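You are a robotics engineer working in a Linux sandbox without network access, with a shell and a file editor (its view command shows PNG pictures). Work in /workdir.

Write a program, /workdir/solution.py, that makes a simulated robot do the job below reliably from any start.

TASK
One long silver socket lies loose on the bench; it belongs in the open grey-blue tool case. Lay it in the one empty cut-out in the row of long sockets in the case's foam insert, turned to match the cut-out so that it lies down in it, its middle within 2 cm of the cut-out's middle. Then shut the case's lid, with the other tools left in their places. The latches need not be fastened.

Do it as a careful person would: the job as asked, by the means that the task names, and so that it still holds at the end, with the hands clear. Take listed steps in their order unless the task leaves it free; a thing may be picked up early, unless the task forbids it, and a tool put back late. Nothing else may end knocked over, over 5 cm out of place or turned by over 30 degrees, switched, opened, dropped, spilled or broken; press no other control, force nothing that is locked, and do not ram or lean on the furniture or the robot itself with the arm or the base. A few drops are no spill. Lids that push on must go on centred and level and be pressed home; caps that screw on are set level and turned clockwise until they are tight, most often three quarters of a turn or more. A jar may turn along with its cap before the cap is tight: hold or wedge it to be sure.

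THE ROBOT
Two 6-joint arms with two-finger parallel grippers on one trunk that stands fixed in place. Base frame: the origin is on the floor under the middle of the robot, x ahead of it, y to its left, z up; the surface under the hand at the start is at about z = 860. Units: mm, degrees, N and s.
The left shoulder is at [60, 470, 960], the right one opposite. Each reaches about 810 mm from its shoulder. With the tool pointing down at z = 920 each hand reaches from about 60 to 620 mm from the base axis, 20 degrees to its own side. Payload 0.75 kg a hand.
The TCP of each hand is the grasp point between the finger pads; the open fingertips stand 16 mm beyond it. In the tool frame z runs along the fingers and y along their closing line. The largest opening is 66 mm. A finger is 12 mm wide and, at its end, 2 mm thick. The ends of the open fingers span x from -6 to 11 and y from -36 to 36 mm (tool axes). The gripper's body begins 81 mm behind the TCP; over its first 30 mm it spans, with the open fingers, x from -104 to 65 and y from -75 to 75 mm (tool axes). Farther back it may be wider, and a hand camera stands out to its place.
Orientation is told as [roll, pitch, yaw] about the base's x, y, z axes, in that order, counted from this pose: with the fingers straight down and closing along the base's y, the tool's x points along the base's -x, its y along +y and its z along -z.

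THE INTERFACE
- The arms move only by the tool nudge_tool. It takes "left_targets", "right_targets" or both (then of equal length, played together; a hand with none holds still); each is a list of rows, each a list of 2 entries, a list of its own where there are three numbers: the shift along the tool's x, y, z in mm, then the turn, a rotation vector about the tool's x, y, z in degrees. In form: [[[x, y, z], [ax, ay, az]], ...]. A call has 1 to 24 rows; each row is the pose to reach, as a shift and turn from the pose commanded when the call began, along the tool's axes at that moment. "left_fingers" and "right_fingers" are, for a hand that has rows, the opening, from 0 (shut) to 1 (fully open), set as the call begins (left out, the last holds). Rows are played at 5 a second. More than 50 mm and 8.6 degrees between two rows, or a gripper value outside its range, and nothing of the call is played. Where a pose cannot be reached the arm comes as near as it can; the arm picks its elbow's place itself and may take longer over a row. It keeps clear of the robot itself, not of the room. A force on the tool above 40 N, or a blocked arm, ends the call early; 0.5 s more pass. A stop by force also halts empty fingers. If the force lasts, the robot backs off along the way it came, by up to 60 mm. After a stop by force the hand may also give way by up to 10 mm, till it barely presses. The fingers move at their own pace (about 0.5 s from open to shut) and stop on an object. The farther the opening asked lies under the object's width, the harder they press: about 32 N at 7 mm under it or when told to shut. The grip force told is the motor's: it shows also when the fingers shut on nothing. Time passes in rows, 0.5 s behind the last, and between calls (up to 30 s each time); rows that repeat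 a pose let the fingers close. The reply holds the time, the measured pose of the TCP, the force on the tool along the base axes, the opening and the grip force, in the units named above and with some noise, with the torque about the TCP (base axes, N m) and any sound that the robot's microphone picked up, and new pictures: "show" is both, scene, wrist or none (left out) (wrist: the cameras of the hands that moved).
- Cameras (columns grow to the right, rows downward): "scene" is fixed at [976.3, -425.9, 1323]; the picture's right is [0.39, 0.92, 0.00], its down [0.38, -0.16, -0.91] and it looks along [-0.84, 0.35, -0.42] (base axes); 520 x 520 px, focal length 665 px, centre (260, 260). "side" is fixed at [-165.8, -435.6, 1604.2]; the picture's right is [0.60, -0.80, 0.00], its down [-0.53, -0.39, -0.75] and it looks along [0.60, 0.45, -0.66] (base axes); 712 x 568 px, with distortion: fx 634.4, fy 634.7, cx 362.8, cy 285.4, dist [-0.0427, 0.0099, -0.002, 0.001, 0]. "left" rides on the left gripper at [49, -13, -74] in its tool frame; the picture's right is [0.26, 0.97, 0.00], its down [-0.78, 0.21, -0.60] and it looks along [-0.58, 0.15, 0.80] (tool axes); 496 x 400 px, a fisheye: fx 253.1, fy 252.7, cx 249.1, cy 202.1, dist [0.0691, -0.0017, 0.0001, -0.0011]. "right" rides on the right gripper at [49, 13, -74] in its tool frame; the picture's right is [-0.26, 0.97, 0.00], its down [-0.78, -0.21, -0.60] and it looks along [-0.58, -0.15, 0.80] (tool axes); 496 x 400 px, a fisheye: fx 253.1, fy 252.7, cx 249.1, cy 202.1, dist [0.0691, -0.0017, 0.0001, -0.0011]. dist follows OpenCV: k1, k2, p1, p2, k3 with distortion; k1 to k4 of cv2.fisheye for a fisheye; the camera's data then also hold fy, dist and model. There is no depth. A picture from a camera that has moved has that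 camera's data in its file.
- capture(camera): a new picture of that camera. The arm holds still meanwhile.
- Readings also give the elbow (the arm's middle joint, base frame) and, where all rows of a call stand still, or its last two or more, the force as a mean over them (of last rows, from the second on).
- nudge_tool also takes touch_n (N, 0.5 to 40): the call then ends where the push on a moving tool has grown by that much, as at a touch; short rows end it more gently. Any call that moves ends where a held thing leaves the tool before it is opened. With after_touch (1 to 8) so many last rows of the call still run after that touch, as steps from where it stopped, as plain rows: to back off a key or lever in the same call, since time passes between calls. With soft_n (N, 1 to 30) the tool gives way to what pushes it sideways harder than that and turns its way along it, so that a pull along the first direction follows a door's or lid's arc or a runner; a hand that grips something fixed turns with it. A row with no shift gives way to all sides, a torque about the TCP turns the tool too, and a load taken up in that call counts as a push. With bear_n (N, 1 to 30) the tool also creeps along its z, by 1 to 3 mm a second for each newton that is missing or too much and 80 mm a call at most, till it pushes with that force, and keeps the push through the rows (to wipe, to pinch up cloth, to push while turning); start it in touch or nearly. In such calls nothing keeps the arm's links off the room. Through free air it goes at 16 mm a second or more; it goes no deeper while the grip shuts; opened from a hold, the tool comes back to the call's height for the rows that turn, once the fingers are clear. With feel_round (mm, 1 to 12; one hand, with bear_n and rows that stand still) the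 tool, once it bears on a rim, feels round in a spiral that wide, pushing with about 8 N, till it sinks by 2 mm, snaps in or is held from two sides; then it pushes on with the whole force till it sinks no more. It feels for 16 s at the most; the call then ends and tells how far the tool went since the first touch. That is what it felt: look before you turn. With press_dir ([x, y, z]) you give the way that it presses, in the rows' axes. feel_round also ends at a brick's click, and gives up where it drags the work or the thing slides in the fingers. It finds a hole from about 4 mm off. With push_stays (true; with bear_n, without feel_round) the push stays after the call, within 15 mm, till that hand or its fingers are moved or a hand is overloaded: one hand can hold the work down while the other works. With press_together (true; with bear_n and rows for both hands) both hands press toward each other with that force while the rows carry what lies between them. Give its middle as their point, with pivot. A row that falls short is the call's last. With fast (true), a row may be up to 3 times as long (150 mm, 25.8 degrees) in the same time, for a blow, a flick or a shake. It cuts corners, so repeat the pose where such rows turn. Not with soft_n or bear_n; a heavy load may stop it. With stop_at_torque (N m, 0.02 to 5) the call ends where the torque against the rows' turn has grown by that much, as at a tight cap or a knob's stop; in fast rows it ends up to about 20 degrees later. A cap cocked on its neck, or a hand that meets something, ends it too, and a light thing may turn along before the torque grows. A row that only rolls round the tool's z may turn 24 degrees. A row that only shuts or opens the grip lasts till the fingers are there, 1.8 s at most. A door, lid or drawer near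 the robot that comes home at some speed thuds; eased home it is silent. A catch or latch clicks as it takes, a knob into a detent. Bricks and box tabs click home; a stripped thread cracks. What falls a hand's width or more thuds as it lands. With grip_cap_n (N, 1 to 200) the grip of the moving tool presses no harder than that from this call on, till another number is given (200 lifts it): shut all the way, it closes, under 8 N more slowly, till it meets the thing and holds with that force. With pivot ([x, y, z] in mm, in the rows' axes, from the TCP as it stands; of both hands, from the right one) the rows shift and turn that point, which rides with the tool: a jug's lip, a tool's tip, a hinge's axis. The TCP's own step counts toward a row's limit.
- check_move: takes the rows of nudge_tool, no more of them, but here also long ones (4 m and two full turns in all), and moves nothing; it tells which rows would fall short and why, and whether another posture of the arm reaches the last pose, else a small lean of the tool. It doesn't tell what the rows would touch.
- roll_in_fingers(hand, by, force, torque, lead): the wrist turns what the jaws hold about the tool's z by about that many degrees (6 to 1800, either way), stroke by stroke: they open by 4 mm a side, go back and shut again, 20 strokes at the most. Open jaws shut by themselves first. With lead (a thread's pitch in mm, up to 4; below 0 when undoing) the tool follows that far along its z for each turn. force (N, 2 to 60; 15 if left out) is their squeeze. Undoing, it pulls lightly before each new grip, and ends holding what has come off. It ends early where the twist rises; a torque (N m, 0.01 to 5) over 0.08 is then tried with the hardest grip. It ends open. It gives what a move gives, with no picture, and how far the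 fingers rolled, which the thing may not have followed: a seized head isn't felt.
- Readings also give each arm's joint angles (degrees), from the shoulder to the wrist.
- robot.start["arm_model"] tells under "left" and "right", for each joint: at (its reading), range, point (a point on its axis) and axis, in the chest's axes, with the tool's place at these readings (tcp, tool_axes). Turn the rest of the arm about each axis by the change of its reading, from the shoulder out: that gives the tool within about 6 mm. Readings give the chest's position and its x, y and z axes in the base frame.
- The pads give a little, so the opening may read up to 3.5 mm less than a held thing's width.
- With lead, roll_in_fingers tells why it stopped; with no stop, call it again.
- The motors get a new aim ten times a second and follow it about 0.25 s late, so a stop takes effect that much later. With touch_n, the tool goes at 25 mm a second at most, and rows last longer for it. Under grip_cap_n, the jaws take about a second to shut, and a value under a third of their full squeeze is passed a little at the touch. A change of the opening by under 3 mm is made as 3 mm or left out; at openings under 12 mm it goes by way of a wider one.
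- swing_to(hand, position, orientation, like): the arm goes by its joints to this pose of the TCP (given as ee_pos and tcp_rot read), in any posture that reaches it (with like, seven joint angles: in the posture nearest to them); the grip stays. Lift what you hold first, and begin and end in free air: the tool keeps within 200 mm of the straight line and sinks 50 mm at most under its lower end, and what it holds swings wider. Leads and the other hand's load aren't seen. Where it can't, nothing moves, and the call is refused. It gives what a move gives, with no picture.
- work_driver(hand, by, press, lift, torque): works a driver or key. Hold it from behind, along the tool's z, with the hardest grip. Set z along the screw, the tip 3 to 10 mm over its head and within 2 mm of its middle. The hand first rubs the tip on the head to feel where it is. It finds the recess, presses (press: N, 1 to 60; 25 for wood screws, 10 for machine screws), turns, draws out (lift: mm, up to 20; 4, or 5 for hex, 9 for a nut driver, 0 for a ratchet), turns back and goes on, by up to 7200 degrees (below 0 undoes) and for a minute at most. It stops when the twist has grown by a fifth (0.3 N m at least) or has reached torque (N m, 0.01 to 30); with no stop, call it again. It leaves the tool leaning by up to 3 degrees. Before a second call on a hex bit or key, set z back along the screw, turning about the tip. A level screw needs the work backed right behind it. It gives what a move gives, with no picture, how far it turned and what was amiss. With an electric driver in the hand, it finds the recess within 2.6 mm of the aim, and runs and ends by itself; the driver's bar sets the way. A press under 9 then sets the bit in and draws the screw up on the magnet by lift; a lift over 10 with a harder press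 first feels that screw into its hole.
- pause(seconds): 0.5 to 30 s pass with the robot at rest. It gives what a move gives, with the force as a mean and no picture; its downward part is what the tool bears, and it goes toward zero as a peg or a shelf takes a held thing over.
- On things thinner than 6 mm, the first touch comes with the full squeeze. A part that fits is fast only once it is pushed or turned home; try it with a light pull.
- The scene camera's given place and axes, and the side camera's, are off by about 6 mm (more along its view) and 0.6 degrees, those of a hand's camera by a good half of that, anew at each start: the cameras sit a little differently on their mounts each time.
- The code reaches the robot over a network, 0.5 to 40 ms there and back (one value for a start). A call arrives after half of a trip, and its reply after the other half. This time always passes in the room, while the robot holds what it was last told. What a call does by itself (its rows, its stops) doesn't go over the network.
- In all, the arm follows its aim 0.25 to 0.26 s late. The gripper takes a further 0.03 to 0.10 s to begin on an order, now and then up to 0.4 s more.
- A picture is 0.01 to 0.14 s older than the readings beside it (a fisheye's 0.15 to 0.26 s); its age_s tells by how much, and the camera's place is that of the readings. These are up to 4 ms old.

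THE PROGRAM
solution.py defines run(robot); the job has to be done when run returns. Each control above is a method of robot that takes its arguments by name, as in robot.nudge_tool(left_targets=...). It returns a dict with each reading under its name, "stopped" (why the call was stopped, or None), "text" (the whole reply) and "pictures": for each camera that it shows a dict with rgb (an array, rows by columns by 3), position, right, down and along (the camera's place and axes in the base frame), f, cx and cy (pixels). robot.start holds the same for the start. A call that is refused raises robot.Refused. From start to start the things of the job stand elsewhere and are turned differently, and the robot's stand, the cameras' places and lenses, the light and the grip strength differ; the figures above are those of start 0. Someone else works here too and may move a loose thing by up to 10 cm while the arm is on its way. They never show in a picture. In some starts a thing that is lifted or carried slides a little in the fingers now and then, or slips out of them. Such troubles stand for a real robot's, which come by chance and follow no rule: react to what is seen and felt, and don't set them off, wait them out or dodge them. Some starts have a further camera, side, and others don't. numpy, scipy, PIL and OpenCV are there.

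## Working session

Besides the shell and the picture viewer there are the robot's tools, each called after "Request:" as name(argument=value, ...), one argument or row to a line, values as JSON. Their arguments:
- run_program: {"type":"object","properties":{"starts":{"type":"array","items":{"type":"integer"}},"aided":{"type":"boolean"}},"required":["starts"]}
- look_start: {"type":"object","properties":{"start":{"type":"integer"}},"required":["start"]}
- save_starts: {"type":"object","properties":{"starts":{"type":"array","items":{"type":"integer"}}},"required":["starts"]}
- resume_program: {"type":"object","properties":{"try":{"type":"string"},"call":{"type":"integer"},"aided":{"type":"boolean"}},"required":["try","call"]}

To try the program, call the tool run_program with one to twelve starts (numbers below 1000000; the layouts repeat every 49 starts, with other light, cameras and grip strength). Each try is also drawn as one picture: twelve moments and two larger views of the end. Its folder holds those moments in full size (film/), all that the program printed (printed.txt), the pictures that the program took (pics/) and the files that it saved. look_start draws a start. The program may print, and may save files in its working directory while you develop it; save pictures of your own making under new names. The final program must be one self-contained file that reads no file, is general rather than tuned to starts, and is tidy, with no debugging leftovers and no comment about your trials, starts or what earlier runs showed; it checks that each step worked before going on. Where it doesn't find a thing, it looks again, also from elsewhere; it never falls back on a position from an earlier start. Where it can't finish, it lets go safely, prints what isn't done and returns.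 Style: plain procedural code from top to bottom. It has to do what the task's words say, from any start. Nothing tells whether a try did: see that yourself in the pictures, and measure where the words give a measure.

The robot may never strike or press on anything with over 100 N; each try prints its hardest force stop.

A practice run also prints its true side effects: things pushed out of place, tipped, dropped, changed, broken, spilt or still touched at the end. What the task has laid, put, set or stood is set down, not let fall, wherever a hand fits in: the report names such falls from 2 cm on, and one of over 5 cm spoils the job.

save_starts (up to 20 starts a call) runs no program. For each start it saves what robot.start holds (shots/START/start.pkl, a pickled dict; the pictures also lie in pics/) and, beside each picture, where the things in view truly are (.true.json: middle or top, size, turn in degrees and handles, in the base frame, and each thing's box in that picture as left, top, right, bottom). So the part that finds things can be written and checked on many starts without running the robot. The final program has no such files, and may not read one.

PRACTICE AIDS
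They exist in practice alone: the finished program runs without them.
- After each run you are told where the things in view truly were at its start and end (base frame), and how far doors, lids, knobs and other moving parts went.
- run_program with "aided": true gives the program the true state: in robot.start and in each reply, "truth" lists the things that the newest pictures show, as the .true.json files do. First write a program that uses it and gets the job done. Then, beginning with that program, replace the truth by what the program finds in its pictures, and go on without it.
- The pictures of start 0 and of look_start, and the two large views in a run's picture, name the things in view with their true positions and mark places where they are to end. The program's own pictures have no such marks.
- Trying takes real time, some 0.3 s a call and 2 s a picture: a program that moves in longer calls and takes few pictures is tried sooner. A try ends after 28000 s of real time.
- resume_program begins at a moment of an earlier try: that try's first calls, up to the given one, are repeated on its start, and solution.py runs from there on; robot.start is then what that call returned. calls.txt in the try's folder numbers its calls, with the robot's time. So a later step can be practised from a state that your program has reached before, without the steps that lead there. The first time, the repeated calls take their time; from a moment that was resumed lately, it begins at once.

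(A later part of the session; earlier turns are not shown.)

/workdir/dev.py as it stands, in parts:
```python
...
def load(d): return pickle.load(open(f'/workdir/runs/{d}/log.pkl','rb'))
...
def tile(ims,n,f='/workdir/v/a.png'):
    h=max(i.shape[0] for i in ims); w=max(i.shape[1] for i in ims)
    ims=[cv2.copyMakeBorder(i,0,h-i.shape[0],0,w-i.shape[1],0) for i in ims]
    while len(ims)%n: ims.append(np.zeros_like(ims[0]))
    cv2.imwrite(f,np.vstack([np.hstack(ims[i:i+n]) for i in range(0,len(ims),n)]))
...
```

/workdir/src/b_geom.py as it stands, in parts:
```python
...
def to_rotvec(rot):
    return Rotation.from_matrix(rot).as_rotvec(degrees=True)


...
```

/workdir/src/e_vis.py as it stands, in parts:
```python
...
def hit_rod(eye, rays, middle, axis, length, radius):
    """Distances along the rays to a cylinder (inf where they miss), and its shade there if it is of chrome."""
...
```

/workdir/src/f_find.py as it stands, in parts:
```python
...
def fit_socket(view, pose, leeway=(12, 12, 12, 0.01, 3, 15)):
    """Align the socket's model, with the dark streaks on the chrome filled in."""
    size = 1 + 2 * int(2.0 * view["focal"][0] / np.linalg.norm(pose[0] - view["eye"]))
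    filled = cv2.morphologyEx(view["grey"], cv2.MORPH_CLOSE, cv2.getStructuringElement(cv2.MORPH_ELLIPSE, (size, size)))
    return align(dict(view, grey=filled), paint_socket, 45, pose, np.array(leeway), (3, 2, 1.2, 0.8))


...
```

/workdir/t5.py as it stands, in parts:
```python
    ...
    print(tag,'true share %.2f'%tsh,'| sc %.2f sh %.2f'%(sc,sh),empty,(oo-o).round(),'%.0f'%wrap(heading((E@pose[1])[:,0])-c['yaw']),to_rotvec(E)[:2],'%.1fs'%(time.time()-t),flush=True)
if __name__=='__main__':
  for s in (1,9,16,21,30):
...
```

Request:
run_program(
  starts=[22,7],
)

```text
start 22: the program ran to its end; ended at 85 s after 58 calls; force stops 0; side effects: none; picture: runs/007_start22/film.png
truly, at the start (base frame, mm): 10 mm deep socket middle [335.0, 50.0, 867.0], turned -90.0 degrees; tool case foam top [322.0, -160.0, 874.0], turned -95.0 degrees; tool case lid middle [415.0, -169.0, 933.0], turned to 105.0 degrees (shut 0.0, open 105.0); tool case right latch middle [415.0, -217.0, 1006.0], turned to 80.0 degrees (shut 0.0, open 80.0); tool case left latch middle [424.0, -122.0, 1006.0], turned to 80.0 degrees (shut 0.0, open 80.0); 13 mm deep socket middle [308.0, -66.0, 875.0], turned -95.0 degrees; 12 mm deep socket middle [306.0, -93.0, 874.0], turned -96.0 degrees; 11 mm deep socket middle [304.0, -117.0, 874.0], turned -95.0 degrees; spinner handle middle [359.0, -138.0, 877.0], turned 175.0 degrees; tee handle head middle [339.0, -119.0, 875.0], slid to -0.0 (shut 0.0, open 47.0); sliding tee handle middle [339.0, -119.0, 872.0], turned -95.0 degrees; 6 mm deep socket middle [291.0, -250.0, 872.0], turned -95.0 degrees; 9 mm deep socket middle [299.0, -171.0, 872.0], turned -96.0 degrees; universal joint tip middle [350.0, -252.0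, 872.0], turned to 0.0 degrees (shut 0.0, open 40.0); tool case middle [320.0, -160.0, 872.0], turned -95.0 degrees; universal joint cross middle [351.0, -242.0, 872.0], turned to 0.0 degrees (shut 0.0, open 40.0)
truly, at the end (base frame, mm): 10 mm deep socket middle [297.0, -144.0, 877.0], turned -94.0 degrees; tool case foam top [322.0, -160.0, 874.0], turned -95.0 degrees; tool case lid middle [415.0, -169.0, 933.0], turned to 105.0 degrees (shut 0.0, open 105.0); 11 mm deep socket middle [304.0, -117.0, 874.0], turned -95.0 degrees; 9 mm deep socket middle [299.0, -171.0, 872.0], turned -96.0 degrees; tool case middle [320.0, -160.0, 872.0], turned -95.0 degrees; tee handle head middle [339.0, -118.0, 875.0], slid to -0.0 (shut 0.0, open 47.0); sliding tee handle middle [339.0, -118.0, 872.0], turned -95.0 degrees; 12 mm deep socket middle [306.0, -92.0, 874.0], turned -96.0 degrees; 8 mm deep socket middle [296.0, -197.0, 872.0], turned -96.0 degrees; spinner handle middle [359.0, -138.0, 877.0], turned 175.0 degrees; 13 mm deep socket middle [308.0, -66.0, 875.0], turned -95.0 degrees; 7 mm deep socket middle [294.0, -224.0, 872.0], turned -95.0 degrees; universal joint middle [352.0, -232.0, 872.0], turned -94.0 degrees; 6 mm deep socket middle [291.0, -250.0, 872.0], turned -95.0 degrees; universal joint cross middle [351.0, -242.0, 872.0], turned to -0.0 degrees (shut 0.0, open 40.0)
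truly, parts that move: tool case lid turns from 0 (shut) to 105 (open) degrees: 105 at the start, 105 to 105 on the way, 105 at the end; tool case right latch turns from 0 (shut) to 80 (open) degrees: 80 at the start, 80 to 80 on the way, 80 at the end; tool case left latch turns from 0 (shut) to 80 (open) degrees: 80 at the start, 80 to 80 on the way, 80 at the end; tee handle head slides from 0 (shut) to 47 (open) mm: -0 at the start, -0 to -0 on the way, -0 at the end; universal joint tip turns from 0 (shut) to 40 (open) degrees: 0 at the start, 0 to 0 on the way, 0 at the end; universal joint cross turns from 0 (shut) to 40 (open) degrees: 0 at the start, 0 to 0 on the way, -0 at the end; breaker bar head turns from 0 (shut) to 90 (open) degrees: -0 at the start, -0 to -0 on the way, -0 at the end; ratchet drive square turns from 0 (shut) to 360 (open) degrees: -0 at the start, -0 to -0 on the way, -0 at the end
sight right False 3 0.84 0.69 [ 317.8 -147.4  871.3] [  5.    2.2 -94.1]
sight right True 3 0.85 1.0 [ 308.  -178.6  857.3] [ -0.6  -2.7 -94.4]
sight right True 3 0.84 1.0 [ 310.9 -180.5  851.8] [ -2.2  -2.6 -93.1]
sight left True 3 0.84 1.0 [ 334.3 -156.5  852.4] [  5.5  -2.1 -97.4]
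sight left True 3 0.82 0.94 [ 310.8 -158.   857. ] [  0.5   0.6 -95.5]
sight left True 3 0.78 0.94 [ 312.7 -165.2  861. ] [ -0.5  -0.9 -95.4]
[   0.4    0.     0.    -3.7   -0.1   -2.3    3.1    0.1   -2.8    0.1    0.7   -0.6   -1.     1.6    1.5   -2.     3.     1.1  312.  -164.   -95.7] {'left': 3, 'right': 3}
edge 0.1 176.0
socket left [(0.84, array([ 593.9, -185. ,  868.7]), -5), (0.9, array([328.7,  42.4, 858.5]), 1)]
socket left [(0.83, array([329.7,  44.5, 865.3]), 0), (0.83, array([329.7,  44.5, 865.9]), 0)]
right 15.313251770947852 None 0,-10,10 -6,0,0 edge 228.0
socket right [(0.93, array([333.2,  44.6, 865. ]), -1), (0.93, array([333.1,  44.6, 865. ]), -1)]
socket right [(0.87, array([334.3,  43.4, 865.4]), -2), (0.87, array([334.2,  43.4, 865.5]), -2)]
feel 3.0 [ 0.1  0.2 -0.9] [3.7, 8.7, 11.5]
feel 6.0 [ 0.2  0.3 -0.9] [4.6, 12.0, 16.6]
pick at [-0.3 -0.4  1.9]
width 13.3
feel 3.0 [ 0.2  0.8 -3.4] [0.8, 2.6, 6.8]
feel 6.0 [ 0.3 -0.5 -6.4] [0.4, 1.8, 6.3]
feel 9.0 [ 0.4 -0.2 -7.4] [2.3, 1.7, 8.7]
feel 12.0 [ 1.1  0.4 -9.8] [2.6, 1.5, 9.4]
feel 15.0 [  1.3   0.3 -10.2] [2.7, 2.3, 16.6]

start 7: the program ran to its end; ended at 93 s after 72 calls; force stops 0; side effects: none; picture: runs/007_start7/film.png
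truly, at the start (base frame, mm): 10 mm deep socket middle [335.0, 150.0, 867.0], turned -90.0 degrees; tool case foam top [416.0, -6.0, 874.0], turned -91.0 degrees; tool case lid middle [509.0, -7.0, 933.0], turned to 105.0 degrees (shut 0.0, open 105.0); 6 mm deep socket middle [393.0, -99.0, 872.0], turned -90.0 degrees; 7 mm deep socket middle [393.0, -72.0, 872.0], turned -90.0 degrees; tool case right latch middle [514.0, -55.0, 1006.0], turned to 80.0 degrees (shut 0.0, open 80.0); 8 mm deep socket middle [393.0, -45.0, 872.0], turned -91.0 degrees; tool case left latch middle [515.0, 41.0, 1006.0], turned to 80.0 degrees (shut 0.0, open 80.0); 9 mm deep socket middle [394.0, -19.0, 872.0], turned -91.0 degrees; 13 mm deep socket middle [394.0, 86.0, 875.0], turned -91.0 degrees; 12 mm deep socket middle [394.0, 60.0, 874.0], turned -91.0 degrees; tool case middle [414.0, -6.0, 872.0], turned -91.0 degrees; universal joint tip middle [452.0, -96.0, 872.0], turned to 0.0 degrees (shut 0.0, open 40.0); universal joint middle [452.0, -75.0, 872.0], turned 17.0 degrees; 11 mm deep socket middle [394.0, 35.0, 874.0], turned -91.0 degrees; tee handle head middle [430.0, 37.0, 875.0], slid to -0.0 (shut 0.0, open 47.0)
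truly, at the end (base frame, mm): 10 mm deep socket middle [398.0, 7.0, 877.0], turned -89.0 degrees; tool case foam top [416.0, -6.0, 874.0], turned -91.0 degrees; tool case lid middle [509.0, -7.0, 933.0], turned to 105.0 degrees (shut 0.0, open 105.0); 9 mm deep socket middle [394.0, -19.0, 872.0], turned -91.0 degrees; 11 mm deep socket middle [394.0, 35.0, 874.0], turned -90.0 degrees; tool case middle [414.0, -6.0, 872.0], turned -91.0 degrees; 8 mm deep socket middle [393.0, -45.0, 872.0], turned -91.0 degrees; 12 mm deep socket middle [394.0, 60.0, 874.0], turned -91.0 degrees; tee handle head middle [430.0, 37.0, 875.0], slid to -0.0 (shut 0.0, open 47.0); sliding tee handle middle [430.0, 37.0, 872.0], turned -91.0 degrees; spinner handle middle [451.0, 19.0, 877.0], turned 180.0 degrees; 7 mm deep socket middle [393.0, -72.0, 872.0], turned -90.0 degrees; 13 mm deep socket middle [395.0, 86.0, 875.0], turned -91.0 degrees; 6 mm deep socket middle [393.0, -98.0, 872.0], turned -90.0 degrees; universal joint middle [452.0, -75.0, 872.0], turned -89.0 degrees; universal joint cross middle [452.0, -85.0, 872.0], turned to -0.0 degrees (shut 0.0, open 40.0)
truly, parts that move: tool case lid turns from 0 (shut) to 105 (open) degrees: 105 at the start, 105 to 105 on the way, 105 at the end; tool case right latch turns from 0 (shut) to 80 (open) degrees: 80 at the start, 80 to 80 on the way, 80 at the end; tool case left latch turns from 0 (shut) to 80 (open) degrees: 80 at the start, 80 to 80 on the way, 80 at the end; universal joint tip turns from 0 (shut) to 40 (open) degrees: 0 at the start, 0 to 0 on the way, 0 at the end; tee handle head slides from 0 (shut) to 47 (open) mm: -0 at the start, -0 to -0 on the way, -0 at the end; universal joint cross turns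 from 0 (shut) to 40 (open) degrees: 0 at the start, 0 to 0 on the way, -0 at the end
sight right False None 0.26 0.83 [ 603.7 -186.2  852.4] [  -0.2   -5.8 -103.3]
sight right False 3 0.86 0.89 [406.5  -6.4 852.6] [ -0.2   1.7 -93.7]
sight right True 3 0.86 1.0 [418.6 -11.5 861. ] [ -0.8  -0.2 -93.3]
sight right True 3 0.83 1.0 [418.2 -12.4 858.5] [ -1.4   0.7 -93.7]
sight left True 3 0.81 1.0 [424.8  -8.7 857.2] [  0.5  -0.9 -88.7]
sight left True 3 0.85 1.0 [409.1   4.4 858.2] [  1.8  -0.8 -90.4]
sight left True 3 0.79 1.0 [415.2   1.3 864.4] [  0.2  -0.9 -89.3]
[  0.6   0.    0.1  -1.9   0.5   2.2   5.    2.7  -4.8   0.6  -0.4  -0.   -0.8  -0.5  -2.8   2.5  -0.1   0.6 411.9  -2.8 -90.3] {'left': 3, 'right': 3}
edge 0.096 178.0
socket left [(0.95, array([325.5, 158.2, 878.9]), 1)]
socket left [(0.88, array([332.8, 149.9, 869.7]), 1), (0.88, array([332.8, 149.9, 869.7]), 1)]
left 9.867979358094587 None -179,10,0 180,20,0 edge 228.0
socket left [(0.83, array([327.5, 152.2, 878.2]), 1), (0.83, array([327.7, 152.2, 877.9]), 1)]
socket left [(0.87, array([329.1, 152.4, 876.6]), 1), (0.87, array([329.4, 152.5, 876.2]), 1)]
feel 3.0 [ 0.2  0.  -3.3] [2.3, -1.8, 6.0]
feel 6.0 [ 0.   0.5 -5.5] [0.6, -2.3, 7.1]
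feel 9.0 [ 0.4  0.2 -8.9] [1.5, -2.8, 6.4]
feel 12.0 [  0.5  -0.1 -11.1] [2.8, -1.5, 5.9]
feel 15.0 [ -0.1   0.  -12.9] [2.0, -3.7, 9.7]
feel 18.0 [  0.   -0.2 -12.9] [-2.7, 0.4, 14.6]
pick at [-0.2  0.1 -9.1]
width 13.0
feel 3.0 [ 0.9  1.2 -4.4] [1.3, -3.5, 5.1]
feel 6.0 [-0.2  0.4 -6.6] [2.0, -4.0, 4.8]
feel 9.0 [-0.   0.7 -9.9] [-1.7, 4.1, 5.0]
feel 12.0 [  0.5   0.2 -10.1] [5.8, -9.7, -3.9]
feel 15.0 [  0.8  -0.1 -10.1] [-2.8, 6.9, 8.4]
```

```bash
cd /workdir && cat > show.py <<'E'
from dev import *
def views(d):
    D=load(d); out=[]
    for l in D['log']:
        v=dict(l['view']); v['rays']=D['lens'][v['hand']]['rays']; v['grey']=np.log(v['rgb'].mean(-1).astype(np.float32)+6); l['view']=v; out.append(l)
    return out
def gam(v): return (255*(v['rgb'][:,:,::-1]/255.)**0.7).astype(np.uint8)
if __name__=='__main__':
    ims=[]
    for a in sys.argv[2:]:
        d,r=a.split(':'); V=views(d)
        for i in eval(f'np.r_[{r.replace("..",":")}]'):
            im=cv2.resize(gam(V[i]['view'])[20:300,110:390],None,fx=1.4,fy=1.4,interpolation=cv2.INTER_CUBIC); cv2.putText(im,f'{d[9:]}:{i%len(V)}',(4,16),0,.5,(0,255,255)); ims.append(im)
    tile(ims,int(sys.argv[1]))
E
python show.py 5 007_start22:-12,-11,-9,-7,-6,-5,-4,-3,-2,-1 007_start7:-12,-11,-9,-7,-6,-5,-4,-3,-2,-1
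```

```text
(no output)
```

View /workdir/v/a.png

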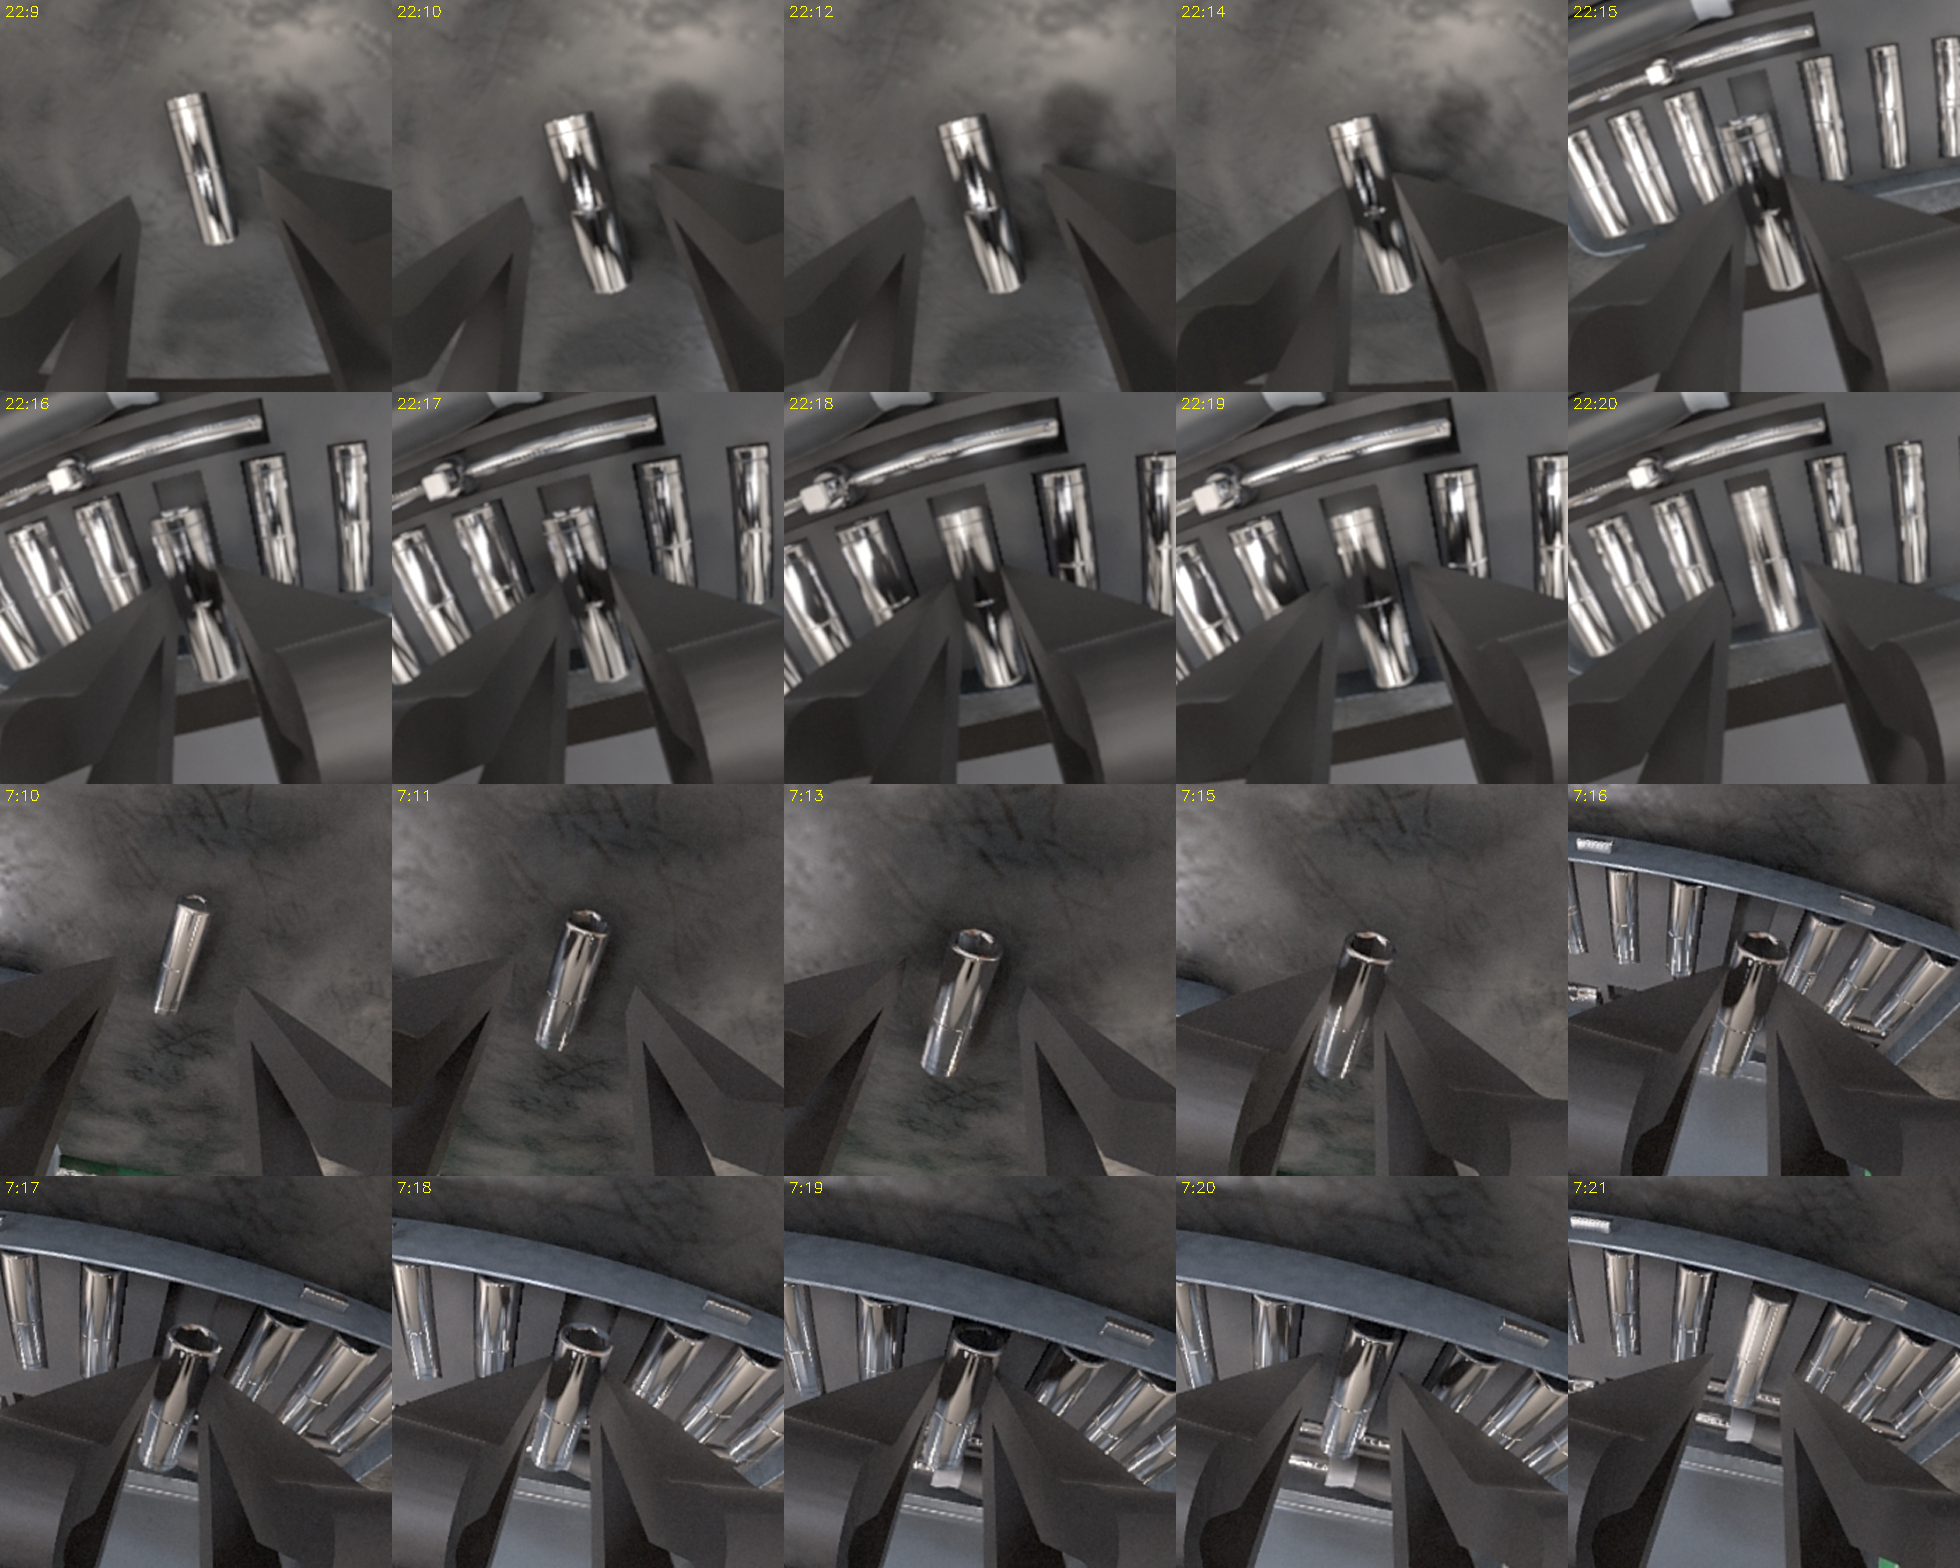

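```bash
cd /workdir && cat > t13.py <<'E'
from show import *
import dev
V=[]
for d,S,idx in (('007_start22',[333.5,44,867],(7,8,9,10,12)),('007_start7',[333,152,866],(8,9,10,11,13))):
    L=views(d)
    for i in idx: V.append((L[i]['view'],np.array(S,float)))
def mk(lo,end,rad,ln,m0,m1):
    def paint(eye,rays):
        axis=np.array([1.,0,0]); dist,mir=hit_rod(eye,rays,np.zeros(3),axis,ln,rad)
        around=hit_rod(eye,rays,np.zeros(3),axis,74,17)[0]; met=dist<np.inf
        p=eye+rays*np.where(met,dist,0)[:,None]; on_end=np.abs(p[:,0])>ln/2-1e-3
        val=np.where(on_end,end,lo+(0.7-lo)*(mir+.15)/.85)
        return np.where(met,val,np.where(around<np.inf,0,np.nan)),np.where(met,dist,np.linalg.norm(eye))
    return paint
for P in ((-.15,-.15,7,50),(.7,.7,7,50),(.7,.4,7,50),(.4,.4,7,50),(.4,.4,6.8,50),(.3,.3,7,50),(.5,.5,6.8,49.6)):
    dev.paint_socket=mk(*P,0,0); F=[fit_socket(v,(S,np.eye(3))) for v,S in V]
    print(P,'sc %.3f'%np.mean([f[1] for f in F]),'z',np.array([f[0][0][2] for f in F])-867,'x',np.array([f[0][0][0] for f in F])-333,'pitch',np.array([to_rotvec(f[0][1])[1] for f in F]).round())
E
python t13.py
```

```text
(-0.15, -0.15, 7, 50) sc 0.796 z [-1.  -1.9 -1.6 -0.2 -0.2  2.6 10.9  9.  10.  10.8] x [-3.3  0.2  1.3  1.9  1.6 -0.2 -5.3 -3.6 -4.7 -9.3] pitch [-1. -1. -3. -2. -2.  0.  3.  5.  6. -0.]
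(0.7, 0.7, 7, 50) sc 0.615 z [-23.5 -22.8 -21.4 -16.2 -16.2  -7.2 -15.2 -18.5 -10.7  -1.7] x [-1.1 -0.3 -1.7 -0.2 -0.8 -0.4 11.9 17.1 16.   5.1] pitch [-0.  0.  2.  1.  1. -1. -2. -2. -1. -3.]
(0.7, 0.4, 7, 50) sc 0.613 z [-23.5 -22.8 -21.5 -16.3 -16.3  -7.2 -15.9 -18.9  -6.1  -1.6] x [-1.1 -0.3 -1.6 -0.  -0.6 -0.4 12.2 17.4  7.7  5.1] pitch [-0.  0.  2.  2.  2. -1. -2. -1. -4. -3.]
(0.4, 0.4, 7, 50) sc 0.706 z [-17.3 -15.  -11.   -7.7  -7.6  -8.3 -10.8 -12.6  -1.7   0.5] x [-1.7  0.1  0.1  0.5  0.  -0.2  9.8 14.   4.8  3.4] pitch [-0.  1.  3.  2.  2. -0. -1. -0. -3. -2.]
(0.4, 0.4, 6.8, 50) sc 0.728 z [-15.9 -13.3  -9.3  -6.   -6.1  -7.3  -8.6 -10.4  -0.3   1.7] x [-1.8  0.1  0.2  0.6  0.1 -0.1  8.4 12.7  4.   2.6] pitch [-0.  1.  3.  2.  2. -0. -1.  0. -2. -2.]
(0.3, 0.3, 7, 50) sc 0.744 z [-14.2 -12.5  -8.4  -5.1  -5.2  -6.7  -5.6  -4.7  -0.1   1.5] x [-2.   0.1  0.2  0.8  0.3 -0.1  5.6  5.4  3.7  2.6] pitch [-0.  1.  3.  2.  2. -0. -2. -2. -2. -2.]
(0.5, 0.5, 6.8, 49.6) sc 0.683 z [-18.6 -16.1 -12.   -8.6  -8.6  -7.8 -10.3 -12.2  -3.2   1.1] x [-1.4  0.2  0.1  0.6  0.1 -0.4  9.5 13.7  7.4  3. ] pitch [-0.  1.  3.  2.  2. -0. -1.  0. -3. -2.]
```

```bash
cd /workdir && cat >> t13.py <<'E'
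print()
for P in ((-.15,-.15,7,50),(0,.3,7,50),(.15,.15,7,50),(.15,.4,7,50),(.3,.3,7,50),(.3,.3,6.5,49.6),(.15,.3,6.7,49.6)):
    dev.paint_socket=mk(*P,0,0); F=[fit_socket(v,(S,np.eye(3)),(12,12,.01,.01,.01,15)) for v,S in V]
    print(P,(np.array([f[1] for f in F])*100).round().astype(int),'x',np.array([f[0][0][0] for f in F])-333,'y',np.array([f[0][0][1]-S[1] for f,(v,S) in zip(F,V)]))
E
sed -i 's/^for P in ((-.15,-.15,7,50),(.7,.7,7,50).*$/for P in ():/' t13.py; python t13.py
```

```text
(-0.15, -0.15, 7, 50) [83 93 86 61 62 88 78 82 71 49] x [-3.4  0.2  1.3  1.9  1.5 -0.1  1.8  3.   3.6 -2.9] y [ 0.5  0.1 -1.  -0.1 -0.2 -2.2  1.5  1.5  1.2  1. ]
(0, 0.3, 7, 50) [82 91 85 61 62 88 85 86 80 64] x [-3.4  0.2  1.3  1.7  1.3 -0.1  2.8  3.1  3.9  4. ] y [ 0.6  0.2 -1.  -0.1 -0.1 -2.2  1.4  1.5  1.2  1. ]
(0.15, 0.15, 7, 50) [78 86 81 58 59 86 86 88 83 66] x [-3.4  0.2  1.3  1.7  1.4 -0.1  2.5  3.   3.8  3.8] y [ 0.6  0.1 -1.  -0.  -0.1 -2.2  1.3  1.4  1.1  0.9]
(0.15, 0.4, 7, 50) [78 86 81 58 59 86 87 84 82 68] x [-3.4  0.2  1.3  1.6  1.2 -0.1  3.   3.9  4.   4. ] y [ 0.6  0.1 -1.  -0.  -0.1 -2.2  1.4  1.4  1.1  0.9]
(0.3, 0.3, 7, 50) [70 76 73 52 53 79 85 85 84 69] x [-3.4  0.2  1.3  1.6  1.2 -0.1  2.9  3.1  3.9  3.9] y [ 0.6  0.1 -1.  -0.  -0.1 -2.5  1.3  1.4  1.   0.7]
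(0.3, 0.3, 6.5, 49.6) [78 85 81 58 59 85 87 86 82 66] x [-3.2  0.3  1.3  1.6  1.2 -0.1  3.2  3.1  3.9  3.9] y [ 0.6  0.1 -0.9  0.2  0.1 -2.3  1.4  1.5  1.2  0.9]
(0.15, 0.3, 6.7, 49.6) [80 89 84 60 61 87 86 86 80 65] x [-3.3  0.3  1.4  1.7  1.3 -0.1  3.1  3.   3.8  3.8] y [ 0.6  0.1 -0.9  0.  -0.1 -2.2  1.4  1.5  1.2  1. ]
```

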